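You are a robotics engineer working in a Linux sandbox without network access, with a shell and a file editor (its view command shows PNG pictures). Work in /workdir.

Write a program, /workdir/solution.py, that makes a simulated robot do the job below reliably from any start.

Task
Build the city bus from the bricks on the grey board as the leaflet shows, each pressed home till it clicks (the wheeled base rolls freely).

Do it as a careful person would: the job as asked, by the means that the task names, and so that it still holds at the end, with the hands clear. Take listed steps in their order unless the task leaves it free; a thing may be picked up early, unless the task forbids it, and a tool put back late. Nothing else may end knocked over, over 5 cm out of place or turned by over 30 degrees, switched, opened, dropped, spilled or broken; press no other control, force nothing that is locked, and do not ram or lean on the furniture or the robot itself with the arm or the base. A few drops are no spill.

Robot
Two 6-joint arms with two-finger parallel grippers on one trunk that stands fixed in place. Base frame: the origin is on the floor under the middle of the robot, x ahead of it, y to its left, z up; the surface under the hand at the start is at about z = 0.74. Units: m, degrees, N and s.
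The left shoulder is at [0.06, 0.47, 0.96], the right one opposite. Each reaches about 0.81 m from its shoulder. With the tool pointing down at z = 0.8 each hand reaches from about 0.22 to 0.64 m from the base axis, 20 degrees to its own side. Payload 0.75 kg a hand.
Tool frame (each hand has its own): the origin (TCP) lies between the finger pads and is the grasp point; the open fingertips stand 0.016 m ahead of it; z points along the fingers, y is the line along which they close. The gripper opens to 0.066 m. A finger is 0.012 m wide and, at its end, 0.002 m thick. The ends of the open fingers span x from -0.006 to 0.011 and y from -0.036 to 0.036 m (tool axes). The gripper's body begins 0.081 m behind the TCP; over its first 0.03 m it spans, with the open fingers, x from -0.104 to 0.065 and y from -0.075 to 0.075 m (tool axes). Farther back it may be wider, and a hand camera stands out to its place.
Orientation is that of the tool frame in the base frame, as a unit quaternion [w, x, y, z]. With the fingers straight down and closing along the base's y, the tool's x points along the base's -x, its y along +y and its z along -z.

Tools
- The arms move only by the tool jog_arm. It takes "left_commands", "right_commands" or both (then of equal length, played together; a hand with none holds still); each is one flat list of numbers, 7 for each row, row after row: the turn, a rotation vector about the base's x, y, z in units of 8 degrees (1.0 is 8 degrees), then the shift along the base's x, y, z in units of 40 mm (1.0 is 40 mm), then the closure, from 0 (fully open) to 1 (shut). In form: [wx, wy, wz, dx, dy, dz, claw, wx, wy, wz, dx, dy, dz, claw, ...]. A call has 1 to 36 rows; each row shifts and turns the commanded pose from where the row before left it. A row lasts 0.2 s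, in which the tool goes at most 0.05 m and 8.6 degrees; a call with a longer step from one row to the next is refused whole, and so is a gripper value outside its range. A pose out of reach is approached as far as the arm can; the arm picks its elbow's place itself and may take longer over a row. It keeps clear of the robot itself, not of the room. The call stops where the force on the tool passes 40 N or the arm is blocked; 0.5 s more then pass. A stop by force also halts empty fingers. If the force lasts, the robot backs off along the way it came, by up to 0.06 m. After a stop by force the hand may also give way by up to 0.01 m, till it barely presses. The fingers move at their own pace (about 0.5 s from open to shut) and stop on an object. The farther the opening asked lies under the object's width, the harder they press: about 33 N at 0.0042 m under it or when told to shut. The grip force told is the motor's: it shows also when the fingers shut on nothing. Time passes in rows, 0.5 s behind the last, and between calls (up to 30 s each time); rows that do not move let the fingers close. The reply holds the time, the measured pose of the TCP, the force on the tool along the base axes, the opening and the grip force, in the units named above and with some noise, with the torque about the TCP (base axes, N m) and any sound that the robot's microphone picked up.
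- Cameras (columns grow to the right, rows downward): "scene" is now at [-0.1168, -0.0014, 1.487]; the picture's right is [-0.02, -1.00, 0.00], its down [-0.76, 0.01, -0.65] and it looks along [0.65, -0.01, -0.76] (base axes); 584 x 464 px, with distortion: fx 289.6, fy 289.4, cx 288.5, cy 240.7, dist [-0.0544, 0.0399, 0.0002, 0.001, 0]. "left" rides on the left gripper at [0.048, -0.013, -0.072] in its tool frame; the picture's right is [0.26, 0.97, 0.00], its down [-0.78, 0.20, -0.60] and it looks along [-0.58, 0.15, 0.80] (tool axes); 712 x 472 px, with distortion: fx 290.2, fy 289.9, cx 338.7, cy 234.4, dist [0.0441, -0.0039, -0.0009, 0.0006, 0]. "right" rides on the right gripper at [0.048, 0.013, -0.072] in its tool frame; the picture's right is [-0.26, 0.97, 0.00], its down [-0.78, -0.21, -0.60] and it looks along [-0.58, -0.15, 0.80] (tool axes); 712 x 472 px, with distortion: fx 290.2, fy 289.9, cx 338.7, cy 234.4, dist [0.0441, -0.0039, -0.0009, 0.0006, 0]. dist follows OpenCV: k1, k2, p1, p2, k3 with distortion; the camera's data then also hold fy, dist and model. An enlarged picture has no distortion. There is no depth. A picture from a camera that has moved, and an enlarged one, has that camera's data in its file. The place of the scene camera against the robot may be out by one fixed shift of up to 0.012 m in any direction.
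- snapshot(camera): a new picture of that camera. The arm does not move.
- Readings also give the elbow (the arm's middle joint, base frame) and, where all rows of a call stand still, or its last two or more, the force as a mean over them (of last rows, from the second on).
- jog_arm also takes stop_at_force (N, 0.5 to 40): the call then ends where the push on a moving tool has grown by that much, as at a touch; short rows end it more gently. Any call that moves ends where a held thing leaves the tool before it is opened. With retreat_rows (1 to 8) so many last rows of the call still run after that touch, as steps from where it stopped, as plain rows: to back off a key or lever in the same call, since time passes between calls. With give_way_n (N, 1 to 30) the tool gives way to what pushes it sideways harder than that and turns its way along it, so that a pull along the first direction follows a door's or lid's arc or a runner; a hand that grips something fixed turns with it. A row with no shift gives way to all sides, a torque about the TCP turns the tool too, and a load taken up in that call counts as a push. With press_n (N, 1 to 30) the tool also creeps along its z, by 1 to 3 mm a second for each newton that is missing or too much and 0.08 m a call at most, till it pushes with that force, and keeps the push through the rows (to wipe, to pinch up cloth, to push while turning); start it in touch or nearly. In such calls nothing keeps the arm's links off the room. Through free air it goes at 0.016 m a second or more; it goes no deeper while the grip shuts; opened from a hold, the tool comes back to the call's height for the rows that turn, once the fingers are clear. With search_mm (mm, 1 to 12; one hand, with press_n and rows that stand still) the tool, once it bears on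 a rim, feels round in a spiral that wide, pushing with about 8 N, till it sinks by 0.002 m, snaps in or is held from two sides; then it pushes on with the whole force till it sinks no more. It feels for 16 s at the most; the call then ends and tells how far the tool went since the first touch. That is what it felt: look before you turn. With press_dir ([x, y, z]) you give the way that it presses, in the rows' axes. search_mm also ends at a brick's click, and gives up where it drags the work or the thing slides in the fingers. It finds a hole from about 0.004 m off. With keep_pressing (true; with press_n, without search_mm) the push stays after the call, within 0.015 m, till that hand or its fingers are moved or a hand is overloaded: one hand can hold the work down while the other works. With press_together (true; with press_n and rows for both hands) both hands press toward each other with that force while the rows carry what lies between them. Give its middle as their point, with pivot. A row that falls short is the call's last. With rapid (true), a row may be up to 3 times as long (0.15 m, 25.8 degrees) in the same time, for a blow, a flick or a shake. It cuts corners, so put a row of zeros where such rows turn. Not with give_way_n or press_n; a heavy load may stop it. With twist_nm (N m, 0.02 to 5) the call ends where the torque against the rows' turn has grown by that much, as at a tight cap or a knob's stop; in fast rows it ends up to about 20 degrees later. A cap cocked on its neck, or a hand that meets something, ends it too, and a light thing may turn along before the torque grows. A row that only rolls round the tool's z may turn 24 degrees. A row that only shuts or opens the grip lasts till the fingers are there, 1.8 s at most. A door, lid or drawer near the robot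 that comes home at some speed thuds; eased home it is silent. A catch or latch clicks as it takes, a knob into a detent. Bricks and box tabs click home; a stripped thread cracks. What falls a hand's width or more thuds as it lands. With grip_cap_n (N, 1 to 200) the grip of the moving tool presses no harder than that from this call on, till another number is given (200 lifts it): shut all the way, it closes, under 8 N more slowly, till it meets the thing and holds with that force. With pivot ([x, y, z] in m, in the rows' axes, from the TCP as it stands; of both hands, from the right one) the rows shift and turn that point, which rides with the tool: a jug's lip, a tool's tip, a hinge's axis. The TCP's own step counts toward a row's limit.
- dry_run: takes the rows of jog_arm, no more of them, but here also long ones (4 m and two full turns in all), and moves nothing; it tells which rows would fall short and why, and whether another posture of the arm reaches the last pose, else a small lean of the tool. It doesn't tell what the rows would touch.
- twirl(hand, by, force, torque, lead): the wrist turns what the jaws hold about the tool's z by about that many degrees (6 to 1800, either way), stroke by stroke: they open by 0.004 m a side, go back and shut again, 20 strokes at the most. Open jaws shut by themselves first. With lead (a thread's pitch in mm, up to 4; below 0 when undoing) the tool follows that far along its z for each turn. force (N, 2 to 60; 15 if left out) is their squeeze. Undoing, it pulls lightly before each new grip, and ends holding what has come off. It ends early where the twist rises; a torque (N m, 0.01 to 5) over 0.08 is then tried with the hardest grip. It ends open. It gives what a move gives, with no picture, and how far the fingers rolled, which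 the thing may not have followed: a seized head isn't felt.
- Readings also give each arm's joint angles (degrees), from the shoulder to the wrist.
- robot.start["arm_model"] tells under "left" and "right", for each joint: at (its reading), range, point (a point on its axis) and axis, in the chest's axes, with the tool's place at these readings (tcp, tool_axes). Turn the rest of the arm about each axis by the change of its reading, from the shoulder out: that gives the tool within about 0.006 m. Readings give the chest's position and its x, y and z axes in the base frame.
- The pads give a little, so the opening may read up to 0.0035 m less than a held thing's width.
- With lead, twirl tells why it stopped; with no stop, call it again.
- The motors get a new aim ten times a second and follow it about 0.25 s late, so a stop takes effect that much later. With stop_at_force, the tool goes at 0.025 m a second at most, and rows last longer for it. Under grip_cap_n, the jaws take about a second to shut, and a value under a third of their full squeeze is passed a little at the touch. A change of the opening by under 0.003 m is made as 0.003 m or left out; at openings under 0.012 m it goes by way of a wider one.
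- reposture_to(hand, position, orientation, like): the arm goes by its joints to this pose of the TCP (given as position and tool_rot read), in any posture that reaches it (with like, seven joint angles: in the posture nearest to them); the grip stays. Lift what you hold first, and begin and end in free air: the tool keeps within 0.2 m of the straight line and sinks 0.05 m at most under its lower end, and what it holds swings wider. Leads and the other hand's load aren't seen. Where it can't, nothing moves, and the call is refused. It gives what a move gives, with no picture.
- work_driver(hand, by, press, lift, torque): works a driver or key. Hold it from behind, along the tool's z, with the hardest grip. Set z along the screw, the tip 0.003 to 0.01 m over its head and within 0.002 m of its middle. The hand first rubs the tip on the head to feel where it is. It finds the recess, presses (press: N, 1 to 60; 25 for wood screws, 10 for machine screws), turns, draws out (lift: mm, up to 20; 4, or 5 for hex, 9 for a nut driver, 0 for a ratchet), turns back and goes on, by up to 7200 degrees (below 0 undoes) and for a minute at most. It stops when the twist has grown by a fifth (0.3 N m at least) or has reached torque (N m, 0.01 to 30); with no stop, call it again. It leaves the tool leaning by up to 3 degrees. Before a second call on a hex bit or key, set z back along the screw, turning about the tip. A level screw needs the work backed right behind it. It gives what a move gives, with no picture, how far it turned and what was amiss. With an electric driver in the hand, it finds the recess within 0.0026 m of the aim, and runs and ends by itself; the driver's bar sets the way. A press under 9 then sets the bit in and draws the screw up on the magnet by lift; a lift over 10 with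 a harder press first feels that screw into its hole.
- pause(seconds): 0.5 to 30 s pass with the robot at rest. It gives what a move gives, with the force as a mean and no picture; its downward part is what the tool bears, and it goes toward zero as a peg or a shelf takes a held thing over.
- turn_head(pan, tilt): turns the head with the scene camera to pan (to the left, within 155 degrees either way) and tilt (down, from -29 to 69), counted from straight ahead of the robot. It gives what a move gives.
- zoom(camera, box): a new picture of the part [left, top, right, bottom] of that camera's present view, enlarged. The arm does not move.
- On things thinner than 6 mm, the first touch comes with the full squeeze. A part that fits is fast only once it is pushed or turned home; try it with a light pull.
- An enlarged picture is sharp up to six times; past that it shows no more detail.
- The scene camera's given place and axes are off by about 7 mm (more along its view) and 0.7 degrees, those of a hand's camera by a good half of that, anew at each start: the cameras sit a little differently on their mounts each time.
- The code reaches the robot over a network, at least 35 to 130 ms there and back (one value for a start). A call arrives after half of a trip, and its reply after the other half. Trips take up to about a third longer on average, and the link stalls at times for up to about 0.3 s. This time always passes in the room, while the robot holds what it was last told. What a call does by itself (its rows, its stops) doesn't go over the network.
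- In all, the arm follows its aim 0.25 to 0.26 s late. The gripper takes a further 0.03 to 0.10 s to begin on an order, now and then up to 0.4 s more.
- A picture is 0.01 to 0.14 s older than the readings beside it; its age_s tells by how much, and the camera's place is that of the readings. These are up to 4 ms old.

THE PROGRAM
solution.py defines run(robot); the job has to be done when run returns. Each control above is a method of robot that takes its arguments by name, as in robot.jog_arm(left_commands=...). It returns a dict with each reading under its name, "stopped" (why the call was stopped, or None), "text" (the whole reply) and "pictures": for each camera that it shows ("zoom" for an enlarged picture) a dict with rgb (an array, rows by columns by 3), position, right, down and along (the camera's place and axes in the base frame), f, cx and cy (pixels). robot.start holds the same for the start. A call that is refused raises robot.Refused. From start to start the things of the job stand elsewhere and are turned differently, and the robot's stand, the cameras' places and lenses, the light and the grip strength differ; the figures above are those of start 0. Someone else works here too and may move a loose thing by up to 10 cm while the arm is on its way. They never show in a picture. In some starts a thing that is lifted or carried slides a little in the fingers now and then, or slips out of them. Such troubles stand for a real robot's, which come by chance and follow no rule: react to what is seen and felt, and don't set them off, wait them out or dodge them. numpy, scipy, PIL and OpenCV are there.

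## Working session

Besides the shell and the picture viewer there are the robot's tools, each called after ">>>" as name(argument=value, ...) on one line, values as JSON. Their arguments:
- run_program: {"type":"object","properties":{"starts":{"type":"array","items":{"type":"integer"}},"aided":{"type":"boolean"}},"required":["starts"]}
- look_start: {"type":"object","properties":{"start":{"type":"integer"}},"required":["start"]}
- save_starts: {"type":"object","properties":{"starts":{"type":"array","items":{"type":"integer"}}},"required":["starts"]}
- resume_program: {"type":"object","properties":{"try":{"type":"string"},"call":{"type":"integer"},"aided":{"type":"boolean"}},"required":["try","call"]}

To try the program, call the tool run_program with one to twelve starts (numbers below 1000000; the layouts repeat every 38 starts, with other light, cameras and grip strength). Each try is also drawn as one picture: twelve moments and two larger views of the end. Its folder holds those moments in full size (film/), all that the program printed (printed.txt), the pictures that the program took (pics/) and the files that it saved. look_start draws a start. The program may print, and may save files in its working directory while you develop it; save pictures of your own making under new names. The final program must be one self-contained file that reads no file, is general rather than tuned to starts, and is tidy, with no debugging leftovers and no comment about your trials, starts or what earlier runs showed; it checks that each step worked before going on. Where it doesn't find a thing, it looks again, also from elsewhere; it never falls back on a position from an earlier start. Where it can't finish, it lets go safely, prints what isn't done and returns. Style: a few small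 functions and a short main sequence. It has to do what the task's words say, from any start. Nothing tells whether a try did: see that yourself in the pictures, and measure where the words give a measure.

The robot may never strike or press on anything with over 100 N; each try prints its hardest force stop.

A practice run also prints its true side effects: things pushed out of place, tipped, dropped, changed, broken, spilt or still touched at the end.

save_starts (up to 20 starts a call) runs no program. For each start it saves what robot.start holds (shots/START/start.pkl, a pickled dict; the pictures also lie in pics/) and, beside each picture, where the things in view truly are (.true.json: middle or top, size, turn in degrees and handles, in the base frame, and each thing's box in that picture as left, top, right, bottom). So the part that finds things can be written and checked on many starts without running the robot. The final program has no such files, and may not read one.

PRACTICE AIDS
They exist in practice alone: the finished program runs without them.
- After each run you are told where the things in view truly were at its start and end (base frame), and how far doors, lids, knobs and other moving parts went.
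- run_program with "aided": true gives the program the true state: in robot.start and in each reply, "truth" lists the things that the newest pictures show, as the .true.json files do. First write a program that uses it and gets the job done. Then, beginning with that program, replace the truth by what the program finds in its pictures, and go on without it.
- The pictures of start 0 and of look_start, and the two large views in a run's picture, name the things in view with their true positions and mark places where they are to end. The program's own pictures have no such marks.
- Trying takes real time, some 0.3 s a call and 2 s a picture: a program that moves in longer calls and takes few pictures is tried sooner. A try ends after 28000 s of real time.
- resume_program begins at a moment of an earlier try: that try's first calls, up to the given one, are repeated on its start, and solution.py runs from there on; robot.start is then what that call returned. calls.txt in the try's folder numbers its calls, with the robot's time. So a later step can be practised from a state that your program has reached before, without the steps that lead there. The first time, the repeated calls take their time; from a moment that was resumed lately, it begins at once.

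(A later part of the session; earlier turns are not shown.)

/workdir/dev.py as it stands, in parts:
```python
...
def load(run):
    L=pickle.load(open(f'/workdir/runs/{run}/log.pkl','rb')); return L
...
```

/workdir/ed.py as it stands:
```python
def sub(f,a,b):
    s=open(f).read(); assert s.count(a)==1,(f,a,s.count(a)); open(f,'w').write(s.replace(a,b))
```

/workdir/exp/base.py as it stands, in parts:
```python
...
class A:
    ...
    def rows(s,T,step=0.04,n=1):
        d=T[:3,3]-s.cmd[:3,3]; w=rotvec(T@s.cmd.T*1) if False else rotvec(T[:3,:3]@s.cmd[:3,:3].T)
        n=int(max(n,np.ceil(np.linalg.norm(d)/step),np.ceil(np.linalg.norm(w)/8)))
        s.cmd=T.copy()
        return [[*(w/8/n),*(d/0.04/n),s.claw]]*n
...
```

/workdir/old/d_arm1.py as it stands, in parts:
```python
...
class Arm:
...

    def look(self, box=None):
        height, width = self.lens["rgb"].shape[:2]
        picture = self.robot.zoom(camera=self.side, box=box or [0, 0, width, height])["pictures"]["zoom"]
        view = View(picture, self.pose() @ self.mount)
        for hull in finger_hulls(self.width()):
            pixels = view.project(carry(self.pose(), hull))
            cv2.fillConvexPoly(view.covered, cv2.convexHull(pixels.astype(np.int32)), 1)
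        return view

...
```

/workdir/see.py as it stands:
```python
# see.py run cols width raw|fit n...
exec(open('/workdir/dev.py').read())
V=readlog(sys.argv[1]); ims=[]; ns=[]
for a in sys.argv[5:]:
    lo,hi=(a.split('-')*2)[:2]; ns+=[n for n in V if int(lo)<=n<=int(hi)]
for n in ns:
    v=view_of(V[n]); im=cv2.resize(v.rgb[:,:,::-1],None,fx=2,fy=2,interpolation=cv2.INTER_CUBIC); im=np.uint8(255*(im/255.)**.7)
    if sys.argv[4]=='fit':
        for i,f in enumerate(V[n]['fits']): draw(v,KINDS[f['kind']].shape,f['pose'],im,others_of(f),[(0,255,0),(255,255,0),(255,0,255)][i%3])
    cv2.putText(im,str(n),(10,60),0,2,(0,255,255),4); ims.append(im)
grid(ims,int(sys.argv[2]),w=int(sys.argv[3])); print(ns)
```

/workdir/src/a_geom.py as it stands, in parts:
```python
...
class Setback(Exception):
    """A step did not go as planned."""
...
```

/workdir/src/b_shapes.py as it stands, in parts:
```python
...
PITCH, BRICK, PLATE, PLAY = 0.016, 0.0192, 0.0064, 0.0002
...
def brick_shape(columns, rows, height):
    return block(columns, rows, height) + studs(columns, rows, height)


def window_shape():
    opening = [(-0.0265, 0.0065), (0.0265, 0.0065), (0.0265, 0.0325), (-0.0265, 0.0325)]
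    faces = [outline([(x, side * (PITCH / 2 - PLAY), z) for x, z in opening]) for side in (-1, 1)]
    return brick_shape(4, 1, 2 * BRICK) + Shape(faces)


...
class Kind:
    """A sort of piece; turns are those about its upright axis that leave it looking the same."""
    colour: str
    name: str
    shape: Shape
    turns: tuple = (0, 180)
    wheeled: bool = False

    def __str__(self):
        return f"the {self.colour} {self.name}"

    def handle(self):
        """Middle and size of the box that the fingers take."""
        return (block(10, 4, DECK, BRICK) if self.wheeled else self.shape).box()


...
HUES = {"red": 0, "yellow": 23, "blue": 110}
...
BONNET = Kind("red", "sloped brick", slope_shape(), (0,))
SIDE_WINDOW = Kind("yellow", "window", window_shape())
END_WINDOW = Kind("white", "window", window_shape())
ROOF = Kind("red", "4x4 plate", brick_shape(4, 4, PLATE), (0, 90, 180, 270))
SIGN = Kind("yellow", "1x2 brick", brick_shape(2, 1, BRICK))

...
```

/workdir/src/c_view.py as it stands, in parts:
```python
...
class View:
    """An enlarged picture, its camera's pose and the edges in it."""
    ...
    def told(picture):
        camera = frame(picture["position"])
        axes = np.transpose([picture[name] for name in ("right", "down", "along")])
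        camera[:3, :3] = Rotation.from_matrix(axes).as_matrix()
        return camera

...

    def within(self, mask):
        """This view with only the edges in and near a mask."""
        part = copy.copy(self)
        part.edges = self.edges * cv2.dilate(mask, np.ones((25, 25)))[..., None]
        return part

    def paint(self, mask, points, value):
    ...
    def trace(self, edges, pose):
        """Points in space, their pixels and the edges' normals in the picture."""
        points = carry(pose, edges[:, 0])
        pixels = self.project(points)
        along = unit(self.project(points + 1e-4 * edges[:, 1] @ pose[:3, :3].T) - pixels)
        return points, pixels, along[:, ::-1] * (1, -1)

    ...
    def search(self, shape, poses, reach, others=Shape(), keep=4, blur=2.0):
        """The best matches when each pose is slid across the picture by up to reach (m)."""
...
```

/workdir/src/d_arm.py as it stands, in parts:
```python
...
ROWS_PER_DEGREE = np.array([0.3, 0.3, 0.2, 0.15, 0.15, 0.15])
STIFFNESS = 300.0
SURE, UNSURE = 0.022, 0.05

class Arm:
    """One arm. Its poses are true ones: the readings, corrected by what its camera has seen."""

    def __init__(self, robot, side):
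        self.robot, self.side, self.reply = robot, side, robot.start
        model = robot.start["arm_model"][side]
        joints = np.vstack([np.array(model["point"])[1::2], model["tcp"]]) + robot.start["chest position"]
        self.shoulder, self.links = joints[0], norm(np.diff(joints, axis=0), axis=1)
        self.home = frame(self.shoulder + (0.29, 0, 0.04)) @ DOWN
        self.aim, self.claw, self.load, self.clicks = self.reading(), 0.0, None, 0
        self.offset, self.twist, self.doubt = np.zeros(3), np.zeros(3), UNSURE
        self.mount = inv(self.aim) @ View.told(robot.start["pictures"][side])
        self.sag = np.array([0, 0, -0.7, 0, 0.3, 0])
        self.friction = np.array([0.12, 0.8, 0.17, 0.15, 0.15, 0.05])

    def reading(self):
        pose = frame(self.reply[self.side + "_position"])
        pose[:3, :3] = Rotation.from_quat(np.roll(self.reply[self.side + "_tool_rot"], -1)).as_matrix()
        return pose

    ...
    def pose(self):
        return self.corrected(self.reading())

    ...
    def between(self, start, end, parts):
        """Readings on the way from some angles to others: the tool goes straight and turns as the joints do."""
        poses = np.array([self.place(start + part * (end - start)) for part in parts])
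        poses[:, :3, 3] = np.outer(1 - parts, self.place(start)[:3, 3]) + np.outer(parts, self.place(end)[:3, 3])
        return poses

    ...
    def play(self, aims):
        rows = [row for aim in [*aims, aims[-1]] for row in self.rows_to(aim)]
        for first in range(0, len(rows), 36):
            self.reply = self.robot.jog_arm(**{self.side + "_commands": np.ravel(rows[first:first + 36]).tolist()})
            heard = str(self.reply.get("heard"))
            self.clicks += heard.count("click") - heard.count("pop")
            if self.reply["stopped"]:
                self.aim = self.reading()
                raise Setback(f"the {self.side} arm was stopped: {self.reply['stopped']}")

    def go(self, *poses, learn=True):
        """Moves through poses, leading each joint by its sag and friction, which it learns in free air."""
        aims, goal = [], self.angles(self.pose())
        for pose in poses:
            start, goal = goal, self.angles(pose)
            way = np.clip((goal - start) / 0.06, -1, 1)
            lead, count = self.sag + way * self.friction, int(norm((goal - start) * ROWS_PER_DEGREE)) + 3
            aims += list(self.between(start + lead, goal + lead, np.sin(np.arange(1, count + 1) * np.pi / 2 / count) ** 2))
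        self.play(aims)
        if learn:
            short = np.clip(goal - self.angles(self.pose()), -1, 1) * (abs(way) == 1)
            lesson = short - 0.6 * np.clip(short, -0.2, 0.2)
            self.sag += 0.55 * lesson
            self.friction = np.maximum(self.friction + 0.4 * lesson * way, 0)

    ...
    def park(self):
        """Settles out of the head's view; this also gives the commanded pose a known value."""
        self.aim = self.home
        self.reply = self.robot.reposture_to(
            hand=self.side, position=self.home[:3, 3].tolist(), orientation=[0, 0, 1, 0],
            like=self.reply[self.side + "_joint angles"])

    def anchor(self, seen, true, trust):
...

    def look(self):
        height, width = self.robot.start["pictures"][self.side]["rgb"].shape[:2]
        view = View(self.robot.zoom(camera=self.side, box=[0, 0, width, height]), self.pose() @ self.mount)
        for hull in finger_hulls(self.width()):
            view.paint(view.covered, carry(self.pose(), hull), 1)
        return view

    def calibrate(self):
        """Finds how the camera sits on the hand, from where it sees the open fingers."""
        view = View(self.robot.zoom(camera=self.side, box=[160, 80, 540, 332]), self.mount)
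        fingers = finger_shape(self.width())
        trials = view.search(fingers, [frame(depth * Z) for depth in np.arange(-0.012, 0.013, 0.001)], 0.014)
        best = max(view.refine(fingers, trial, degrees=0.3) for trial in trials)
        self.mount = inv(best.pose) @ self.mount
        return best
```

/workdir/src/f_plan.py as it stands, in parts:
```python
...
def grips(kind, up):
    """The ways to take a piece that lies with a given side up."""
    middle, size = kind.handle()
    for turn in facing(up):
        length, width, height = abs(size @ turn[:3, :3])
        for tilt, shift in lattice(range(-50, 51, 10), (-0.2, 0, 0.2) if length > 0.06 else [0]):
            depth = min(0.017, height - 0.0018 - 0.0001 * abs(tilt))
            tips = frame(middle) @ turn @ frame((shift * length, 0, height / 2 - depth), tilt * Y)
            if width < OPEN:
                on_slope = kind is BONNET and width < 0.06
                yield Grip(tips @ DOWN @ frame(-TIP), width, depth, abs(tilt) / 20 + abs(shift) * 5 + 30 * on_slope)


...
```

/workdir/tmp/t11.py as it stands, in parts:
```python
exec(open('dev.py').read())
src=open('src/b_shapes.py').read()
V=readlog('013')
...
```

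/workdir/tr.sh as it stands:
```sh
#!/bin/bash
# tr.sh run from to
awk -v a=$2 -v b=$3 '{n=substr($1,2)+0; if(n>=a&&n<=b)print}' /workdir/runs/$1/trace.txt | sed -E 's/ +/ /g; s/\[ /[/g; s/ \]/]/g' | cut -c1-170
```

View /workdir/tmp/a.png

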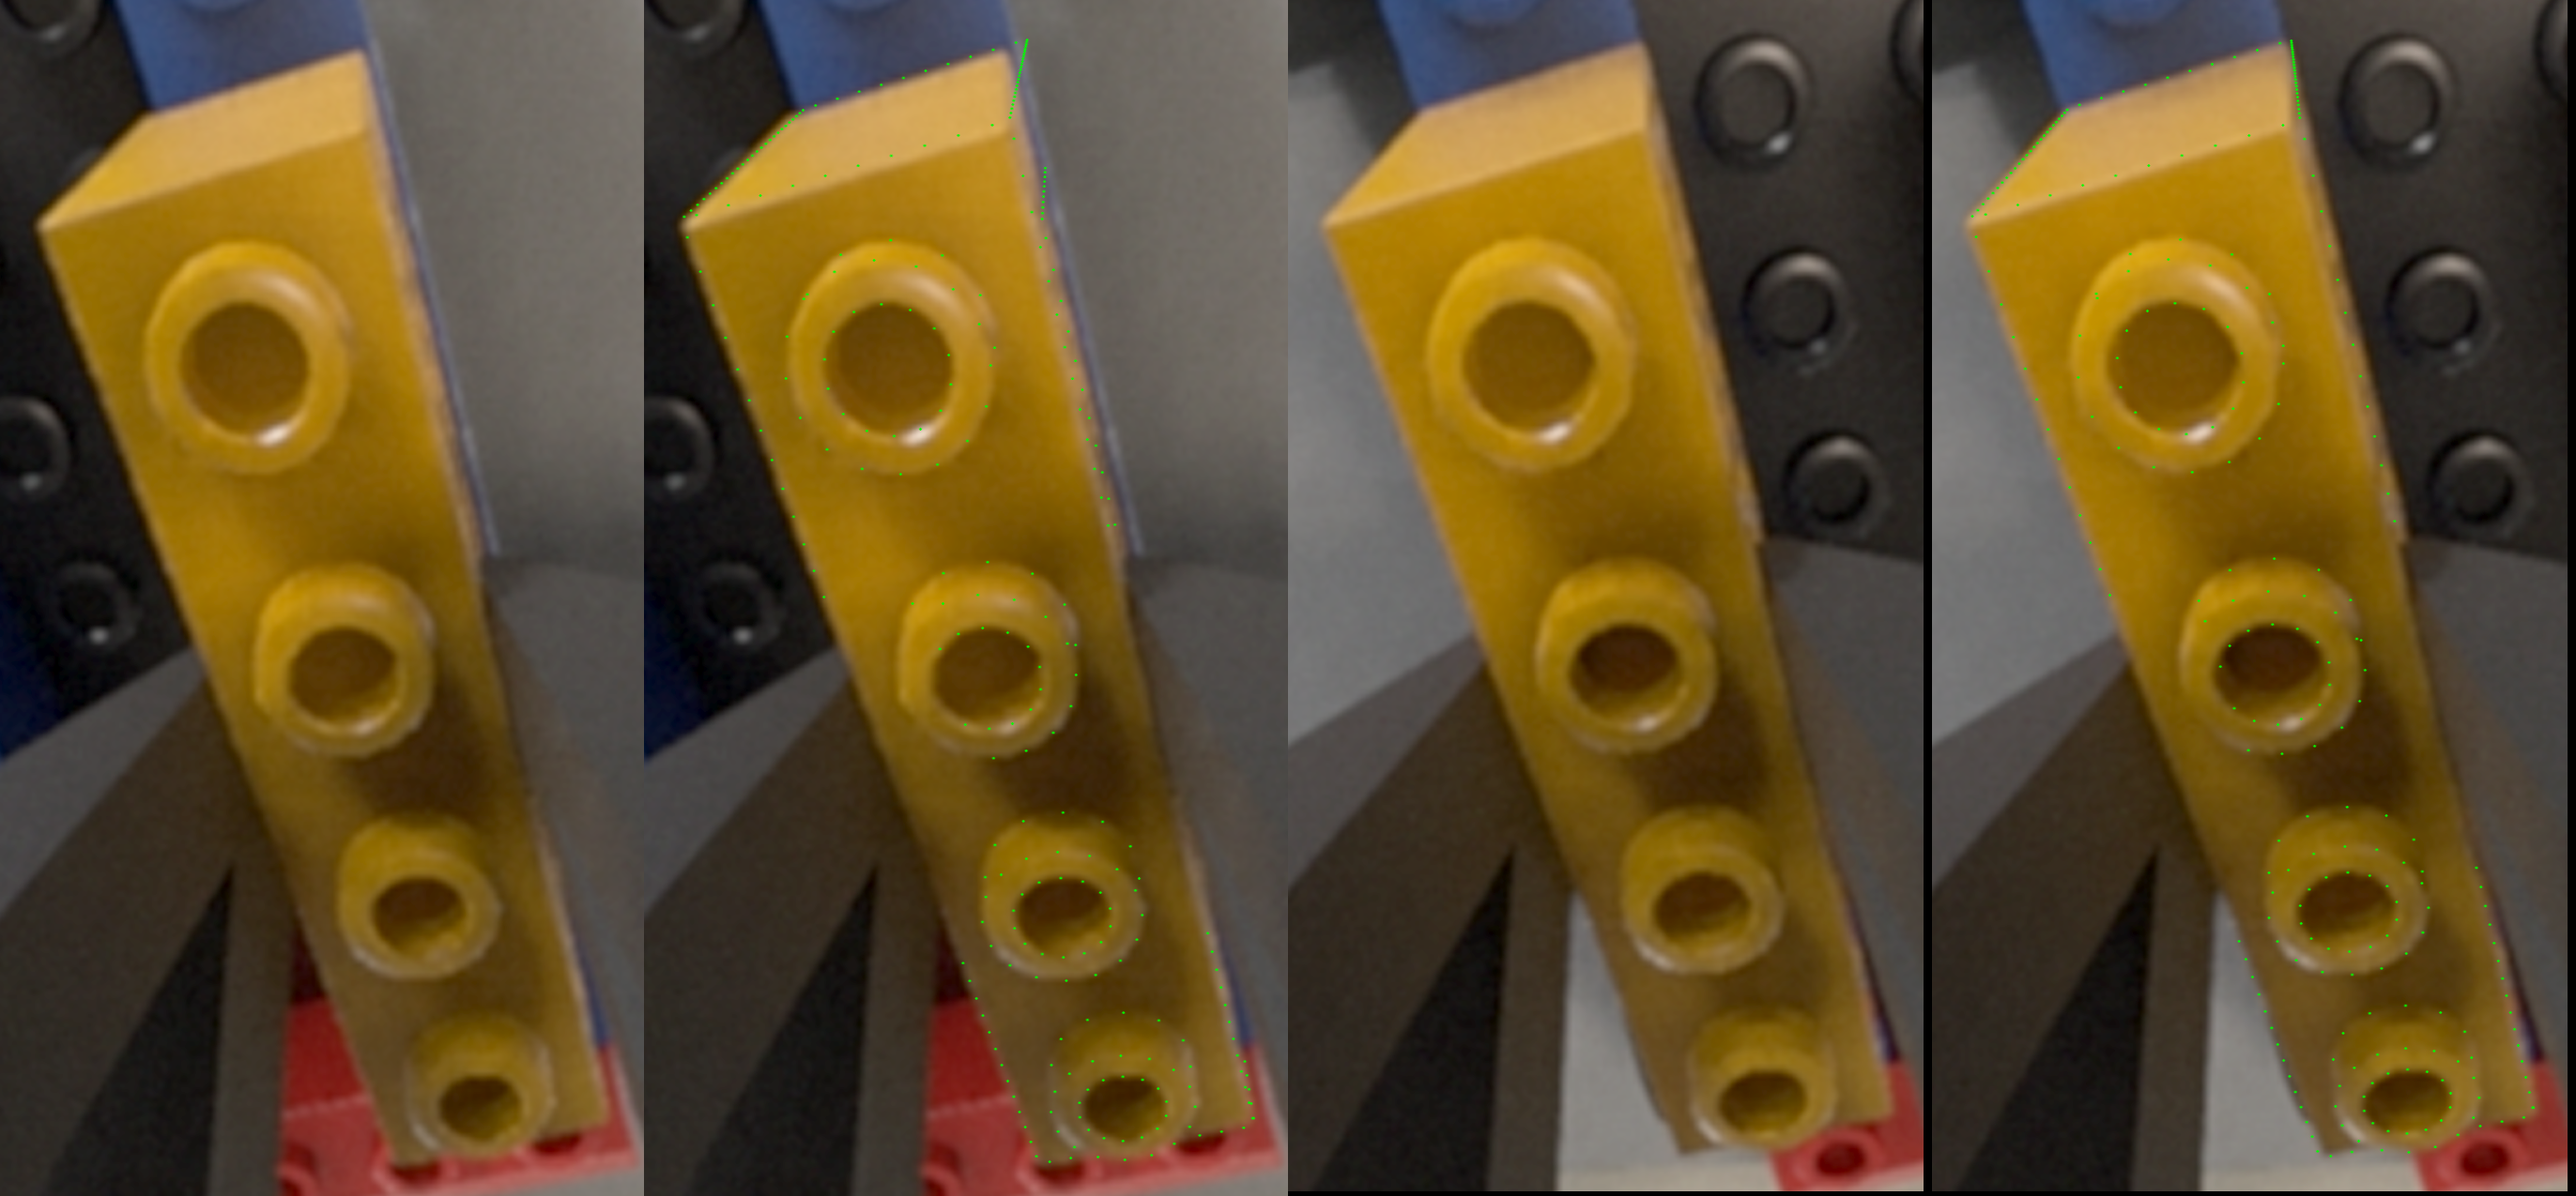

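```bash
cd /workdir && python see.py 014_start6 1 1424 fit 375 && ./tr.sh 014_start6 362 377 | uniq | sed -E 's/ F\[[^]]* ([-0-9.]+)\]/ Fz\1/' | cut -c1-120
```

```text
[375]
[363] GO [-1.4 -0.3 -0.3] [-0. -0.3 0.1] Fz4.1 w14.4
[364] fit yellow 0.77/112 [-0.1 -0.1 -0.][-0.2 0.3 -0.5]
[364] fit black 0.69/316 [-1.6 -0. -3.5][1.7 0.1 -0.1]
[364] anchor [24.5 0.4 1.3] [-2.1 1.9 0.7] q [22. -51. 72. 2. 66. 96.] sag [-0. -1.4 -0.2 0. -0.2 -0.1] fr [0.17, 0.75, 
[365] go [-1.7 -0.2 -0.1] [-0.1 -0.2 0.2] Fz4.5 w14.4
[366] fit yellow 0.78/116 [0.1 0.1 0.][0.1 -0.2 0.2]
[366] fit black 0.69/254 [0.6 2.9 -0.3][1.1 -0. -0.1]
[367] go [-0.4 -0.4 0.3] [-0. -0.1 0.1] Fz4.5 w14.4
[368] fit yellow 0.77/114 [-0. -0. 0.][-0. 0.1 -0.1]
[368] fit black 0.69/245 [-0.1 -0.1 0.4][-0. 0.1 -0.]
[369] GO [0.9 1.3 4.2] [0.2 -0.2 0.2] Fz7.7 w14.4
[370] push 6 [0.1 0.2 -0.1] Fz10.8 w14.4
[371] fit yellow 0.79/120 [0. -0.2 0.1][-0.3 -0.1 -0.1]
[371] fit black 0.69/243 [-1.5 0.1 0.1][-0.1 -0.1 0.1]
[371] misfit [0.7 5.1] [-0.1 0.7 5.1][0.1 0.2 -0.1] hold [-0.9 0.4 24.4][2.4 0. 0.1]
[371] press
[372] !! jog_arm None click, pop, click, pop
[372] push 12 [-1. -0.6 -2.7] Fz10.4 w14.4
[373] push 17 [0.1 -0. -0.2] Fz17.5 w14.4
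[374] !! jog_arm None click
[374] push 22 [0.2 0. -0.2] Fz25.5 w14.4
[375] fit yellow 0.76/110 [-0.1 0.7 0.3][1. 0.1 -0.4]
[375] fit black 0.68/234 [0.7 -0.1 -0.3][0.1 -0. 0.]
[375] misfit [1. 2.6] [-0.3 0.7 2.6][0.9 0.4 -0.5] hold [-0.8 0.2 24.1][1.4 -0.1 0.5]
[376] push 0 [-0.2 -0. 0.5] Fz-2.7 w14.4
[377] go [0.3 0.2 -0.8] [0.2 0.2 0.3] Fz3.6 w14.4
```

View /workdir/tmp/a.png

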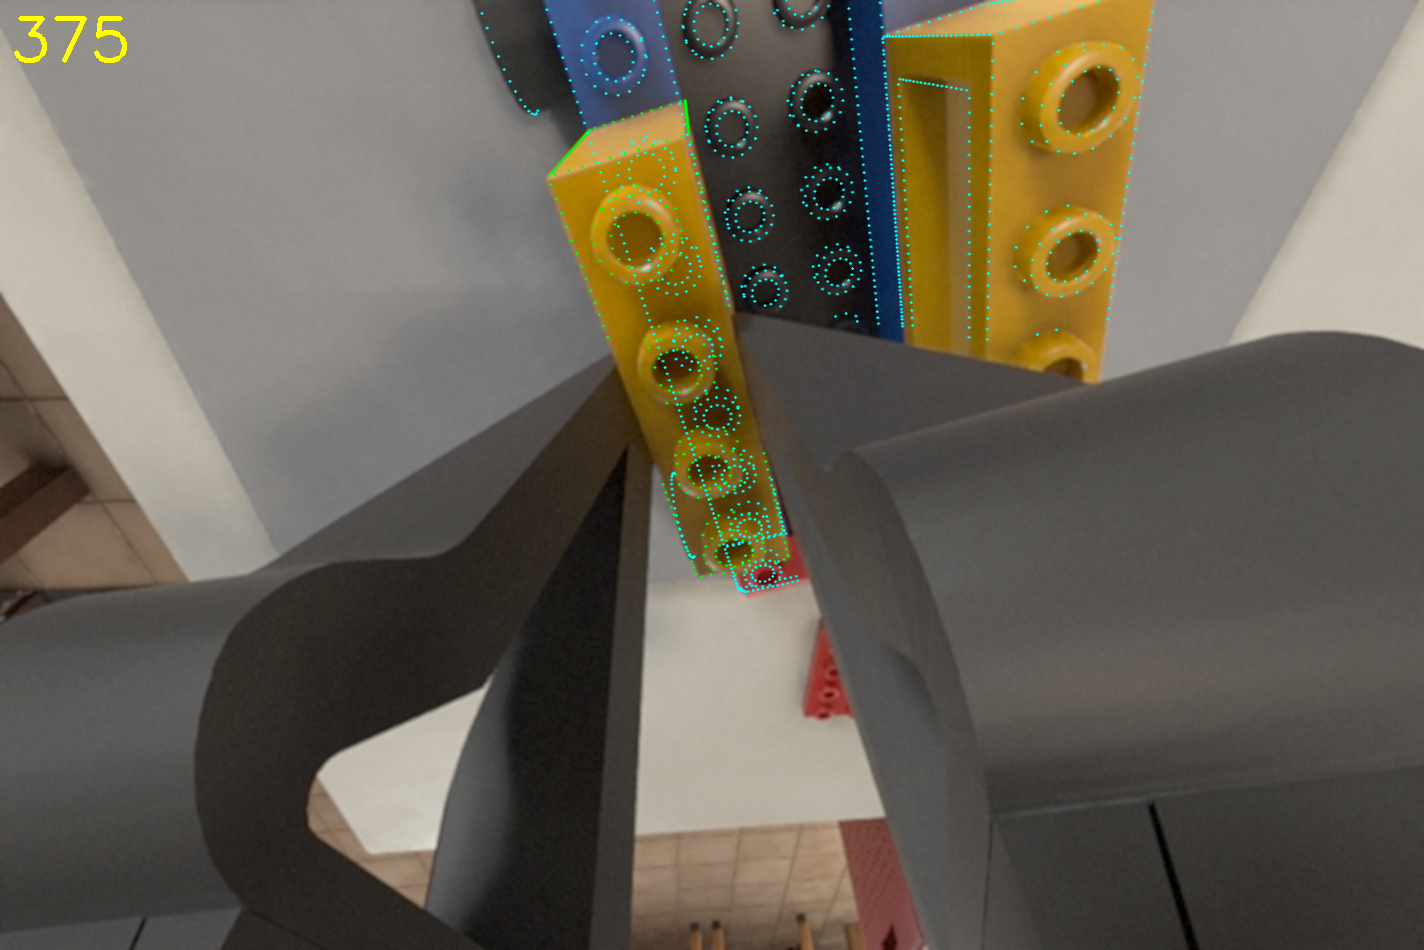

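```bash
cd /workdir && cat > tmp/t14.py <<'E'
import re,sys,numpy as np
for run in sys.argv[1:]:
    R=[]
    for l in open(f'/workdir/runs/{run}/trace.txt'):
        if re.search(r'\]\s+go ',l):
            x=[float(v) for v in re.findall(r'-?\d+\.?\d*(?:e-?\+?\d+)?',l)]; R.append(x)
    R=np.array(R); up=R[:,9]<-2
    print(run,len(R),'down Fz pct',np.percentile(R[~up,9],[5,50,80,90,95]).round(1),'up',np.percentile(R[up,9],[5,50,95]).round(1),'high',[(int(r[0]),r[3],r[9]) for r in R if r[9]>7])
E
python tmp/t14.py 013_start8 014_start6 014_start10 014_start12 | sed 's/np.float64//g'; grep -h '!!' runs/014_start12/trace.txt runs/013_start8/trace.txt | cut -c1-60 | tr '\n' ';' | sed -E 's/ +/ /g'; cat > tmp/t15.py <<'E'
import json,glob,numpy as np
for s in range(20):
    T=json.load(open(glob.glob(f'/workdir/shots/{s}/pics/*scene*.true.json')[0])); T=T if isinstance(T,list) else T.get('things',T)
    b=[t for t in T if 'board' in t['name']]; P=np.array([t['centre'] for t in T if any(k in t['name'] for k in('brick','window','plate','base'))]); L=[t for t in T if 'leaf' in t['name']]
    print(s,len(P),b and np.round(b[0]['centre'][:2],2),P.min(0)[:2].round(2),P.max(0)[:2].round(2),L and (np.round(L[0]['centre'],2),np.round(L[0]['size'],2)),[t['name'] for t in T if not any(k in t['name'] for k in('brick','window','plate','base','board','leaf'))])
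E
echo; python tmp/t15.py | sed 's/array//g' | cut -c1-170
```

```text
013_start8 141 down Fz pct [-0.2  3.9  4.7  5.   5.3] up [-8.5 -7.6 -3.7] high [(183, (5.4), (13.2))]
014_start6 70 down Fz pct [2.8 4.  4.5 5.  5.3] up [-8.1 -7.2 -5.9] high [(403, (35.7), (27.3)), (420, (22.2), (26.8))]
014_start10 69 down Fz pct [ 2.8  4.   5.  12.7 19.7] up [-8.9 -7.8 -6.9] high [(228, (6.3), (15.1)), (230, (6.6), (18.3)), (232, (-7.0), (9.2)), (234, (7.1), (20.1)), (264, (13.8), (24.7)), (266, (13.8), (36.7))]
014_start12 74 down Fz pct [0.8 3.8 4.8 4.9 5.3] up [-9.3 -7.2 -6.3] high [(24, (-6.2), (7.2)), (399, (31.7), (22.6))]
[74] !! jog_arm None click;[203] !! jog_arm None click;[254] !! jog_arm None click;[283] !! jog_arm None click;[399] !! jog_arm None click;[417] !! jog_arm stopped in row 8 (right hand): the force;[72] !! jog_arm None click;[157] !! jog_arm None click;[194] !! jog_arm None click;[227] !! jog_arm None click;[287] !! jog_arm None click;[345] !! jog_arm None click;[402] !! jog_arm None click;[441] !! jog_arm None pop;[443] !! jog_arm None click, click;
0 11 [ 0.44 -0.02] [ 0.28 -0.47] [0.57 0.34] [] ['toy wheel', 'toy wheel', 'toy wheel', 'toy wheel']
1 11 [ 0.48 -0.07] [ 0.35 -0.42] [0.57 0.36] [] ['toy wheel']
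2 11 [ 0.48 -0.02] [ 0.35 -0.47] [0.61 0.34] [] ['toy wheel', 'toy wheel', 'toy wheel', 'toy wheel']
3 11 [ 0.48 -0.07] [ 0.33 -0.43] [0.62 0.33] [] ['toy wheel', 'toy wheel', 'toy wheel']
4 11 [ 0.49 -0.06] [ 0.35 -0.52] [0.6  0.36] [] ['toy wheel']
5 11 [ 0.48 -0.07] [ 0.32 -0.45] [0.61 0.29] [] ['toy wheel', 'toy wheel']
6 11 [ 0.52 -0.02] [ 0.39 -0.44] [0.64 0.4 ] [] ['toy wheel', 'toy wheel', 'toy wheel']
7 11 [0.48 0.04] [ 0.31 -0.34] [0.6  0.38] [] ['toy wheel', 'toy wheel', 'toy wheel', 'toy wheel']
8 11 [ 0.44 -0.12] [ 0.3  -0.52] [0.53 0.31] [] ['toy wheel', 'toy wheel']
9 11 [ 0.44 -0.07] [ 0.28 -0.4 ] [0.52 0.36] [] ['toy wheel', 'toy wheel', 'toy wheel', 'toy wheel']
10 11 [ 0.54 -0.02] [ 0.37 -0.41] [0.62 0.36] [] ['toy wheel', 'toy wheel', 'toy wheel', 'toy wheel']
11 11 [0.48 0.03] [ 0.33 -0.33] [0.59 0.46] [] ['toy wheel', 'toy wheel', 'toy wheel']
12 11 [ 0.49 -0.08] [ 0.33 -0.42] [0.57 0.3 ] [] ['toy wheel']
13 11 [ 0.44 -0.11] [ 0.28 -0.52] [0.55 0.31] [] ['toy wheel', 'toy wheel', 'toy wheel']
14 11 [ 0.48 -0.07] [ 0.35 -0.43] [0.57 0.31] [] ['toy wheel', 'toy wheel', 'toy wheel', 'toy wheel']
15 11 [ 0.44 -0.02] [ 0.27 -0.38] [0.57 0.41] [] ['toy wheel', 'toy wheel', 'toy wheel', 'toy wheel']
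16 11 [ 0.48 -0.07] [ 0.32 -0.42] [0.62 0.29] [] ['toy wheel', 'toy wheel', 'toy wheel']
17 11 [0.52 0.03] [ 0.39 -0.33] [0.63 0.46] [] ['toy wheel']
18 11 [ 0.53 -0.02] [ 0.39 -0.43] [0.66 0.38] [] ['toy wheel', 'toy wheel', 'toy wheel']
19 11 [0.43 0.03] [ 0.27 -0.35] [0.55 0.46] [] ['toy wheel', 'toy wheel', 'toy wheel']
```

```bash
cd /workdir && cp -r src tmp/src_v1 && python - <<'E'
from ed import sub
# ---- shapes
sub('src/b_shapes.py','''    """A sort of piece; turns are those about its upright axis that leave it looking the same."""
    colour: str
    name: str
    shape: Shape
    turns: tuple = (0, 180)
    wheeled: bool = False
''','''    """A sort of piece, the turns that leave it looking the same, and the push (N) that it bears in the fingers."""
    colour: str
    name: str
    shape: Shape
    turns: tuple = (0, 180)
    wheeled: bool = False
    bears: int = 33
''')
sub('src/b_shapes.py','Kind("yellow", "window", window_shape())','Kind("yellow", "window", window_shape(), bears=22)')
sub('src/b_shapes.py','Kind("white", "window", window_shape())','Kind("white", "window", window_shape(), bears=22)')
sub('src/b_shapes.py','brick_shape(2, 1, BRICK))','brick_shape(2, 1, BRICK), bears=22)')
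# ---- view
sub('src/c_view.py','''    def within(self, mask):
        """This view with only the edges in and near a mask."""
        part = copy.copy(self)
        part.edges = self.edges * cv2.dilate(mask, np.ones((25, 25)))[..., None]
        return part
''','''    def coloured(self, colour):
        """Where a colour may be; white is not told from grey."""
        hue, vivid, light = cv2.split(cv2.cvtColor(self.rgb, cv2.COLOR_RGB2HSV).astype(np.float32))
        light /= np.percentile(light, 90)
        if colour in HUES:
            mask = (abs((hue - HUES[colour] + 90) % 180 - 90) < 12) & (vivid > 100) & (light > 0.12)
        else:
            mask = (vivid < 110) & (light > 0.2)
        return cv2.medianBlur(np.uint8(mask), 3)

    def within(self, mask, margin):
        """This view with only the edges in a mask or so many pixels from it."""
        part = copy.copy(self)
        near = cv2.dilate(np.float32(mask), np.ones((3, 3)), iterations=margin)
        part.edges = self.edges * cv2.blur(near, (3, 3))[..., None]
        return part
''')
# ---- arm
sub('src/d_arm.py','''class Arm:
''','''class Link:
    """Calls the robot's controls and keeps count, by ear, of the bricks that sit home."""

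    def __init__(self, robot):
        self.robot, self.start, self.clicks = robot, robot.start, 0

    def call(self, control, **arguments):
        try:
            reply = getattr(self.robot, control)(**arguments)
        except self.robot.Refused as refusal:
            raise Setback(f"{control} was refused: {refusal}") from None
        heard = str(reply.get("heard"))
        self.clicks += heard.count("click") - heard.count("pop")
        return reply

    def zoom(self, camera, box=None, pose=None):
        whole = [0, 0, *self.start["pictures"][camera]["rgb"].shape[1::-1]]
        return View(self.call("zoom", camera=camera, box=box or whole), pose)


class Arm:
''')
sub('src/d_arm.py','''    def __init__(self, robot, side):
        self.robot, self.side, self.reply = robot, side, robot.start
        model = robot.start["arm_model"][side]
        joints = np.vstack([np.array(model["point"])[1::2], model["tcp"]]) + robot.start["chest position"]
''','''    def __init__(self, link, side):
        self.link, self.side, self.reply = link, side, link.start
        model = link.start["arm_model"][side]
        joints = np.vstack([np.array(model["point"])[1::2], model["tcp"]]) + link.start["chest position"]
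''')
sub('src/d_arm.py','self.aim, self.claw, self.load, self.clicks = self.reading(), 0.0, None, 0','self.aim, self.claw, self.load = self.reading(), 0.0, None')
sub('src/d_arm.py','View.told(robot.start["pictures"][side])','View.told(link.start["pictures"][side])')
sub('src/d_arm.py','''            self.reply = self.robot.jog_arm(**{self.side + "_commands": np.ravel(rows[first:first + 36]).tolist()})
            heard = str(self.reply.get("heard"))
            self.clicks += heard.count("click") - heard.count("pop")
''','''            commands = np.ravel(rows[first:first + 36]).tolist()
            self.reply = self.link.call("jog_arm", **{self.side + "_commands": commands})
''')
sub('src/d_arm.py','''            aims += list(self.between(start + lead, goal + lead, np.sin(np.arange(1, count + 1) * np.pi / 2 / count) ** 2))
        self.play(aims)
        if learn:
''','''            parts = np.sin(np.arange(1, count + 1) * np.pi / 2 / count) ** 2
            aims += list(self.between(start + lead, goal + lead, parts))
        self.play(aims)
        if learn and self.reply[self.side + "_wrist_force"][2] > TOUCH:
            raise Setback(f"the {self.side} hand came down on something")
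        if learn:
''')
sub('src/d_arm.py','STIFFNESS = 300.0','STIFFNESS, TOUCH = 300.0, 10.0')
sub('src/d_arm.py','''        self.reply = self.robot.reposture_to(
            hand=self.side, position=self.home[:3, 3].tolist(), orientation=[0, 0, 1, 0],
            like=self.reply[self.side + "_joint angles"])
''','''        self.reply = self.link.call("reposture_to", hand=self.side, position=self.home[:3, 3].tolist(),
                                    orientation=[0, 0, 1, 0], like=self.reply[self.side + "_joint angles"])
        self.aim = self.home
''')
sub('src/d_arm.py','''known value."""
        self.aim = self.home
''','''known value."""
''')
sub('src/d_arm.py','''    def look(self):
        height, width = self.robot.start["pictures"][self.side]["rgb"].shape[:2]
        view = View(self.robot.zoom(camera=self.side, box=[0, 0, width, height]), self.pose() @ self.mount)
''','''    def look(self, box=None):
        view = self.link.zoom(self.side, box, self.pose() @ self.mount)
''')
sub('src/d_arm.py','View(self.robot.zoom(camera=self.side, box=[160, 80, 540, 332]), self.mount)','self.link.zoom(self.side, [160, 80, 540, 332], self.mount)')
sub('src/f_plan.py','depth = min(0.017, height','depth = min(0.014, height')
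E
grep -n "handle\|depth" src/*.py | cut -c1-160; grep -h calib runs/01[34]*/trace.txt
```

```text
src/b_shapes.py:142:    def handle(self):
src/d_arm.py:179:        trials = view.search(fingers, [frame(depth * Z) for depth in np.arange(-0.012, 0.013, 0.001)], 0.014)
src/e_survey.py:25:    return [frame(point, yaw * Z) @ frame(turn=side) @ frame(-kind.handle()[0])
src/f_plan.py:9:    """The tool's pose in a piece's frame, the width and depth that it takes, and how awkward that is."""
src/f_plan.py:12:    depth: float
src/f_plan.py:36:    middle, size = kind.handle()
src/f_plan.py:40:            depth = min(0.014, height - 0.0018 - 0.0001 * abs(tilt))
src/f_plan.py:41:            tips = frame(middle) @ turn @ frame((shift * length, 0, height / 2 - depth), tilt * Y)
src/f_plan.py:44:                yield Grip(tips @ DOWN @ frame(-TIP), width, depth, abs(tilt) / 20 + abs(shift) * 5 + 30 * on_slope)
src/f_plan.py:49:    if kind.handle()[1][0] > OPEN:
src/f_plan.py:57:        width = kind.handle()[1][0 if kind is BONNET else 1]
src/f_plan.py:85:    middle, size = piece.kind.handle()
src/g_skills.py:75:    height, surveyed = grip.depth + 0.006, piece.pose
src/g_skills.py:80:        if all(abs(gap(aim(), arm.pose())[0]) < (0.004, 0.004, grip.depth / 5)):
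[2] calib right [ 4.5 -1.6 -6.6][-0.1  0.1 -0.1] 0.94
[4] calib left [ 3.5  0.4 -3.4][-0.   0.1  0.1] 0.95
[2] calib right [-4.1 -1.   4.8][-0.1 -0.1  0.2] 0.90
[4] calib left [ 6.4 -1.3 -1.5][-0.   0.   0.1] 0.98
[2] calib right [-2.7  4.4  3.5][ 0.1 -0.  -0.2] 0.91
[4] calib left [-1.4 -0.7 -1.3][-0.1  0.1  0.1] 0.97
[2] calib right [ 5.5  1.9 -3.4][ 0.1  0.  -0.2] 0.91
[4] calib left [-0.1  5.2  3.4][ 0.   0.1 -0.2] 0.94
```

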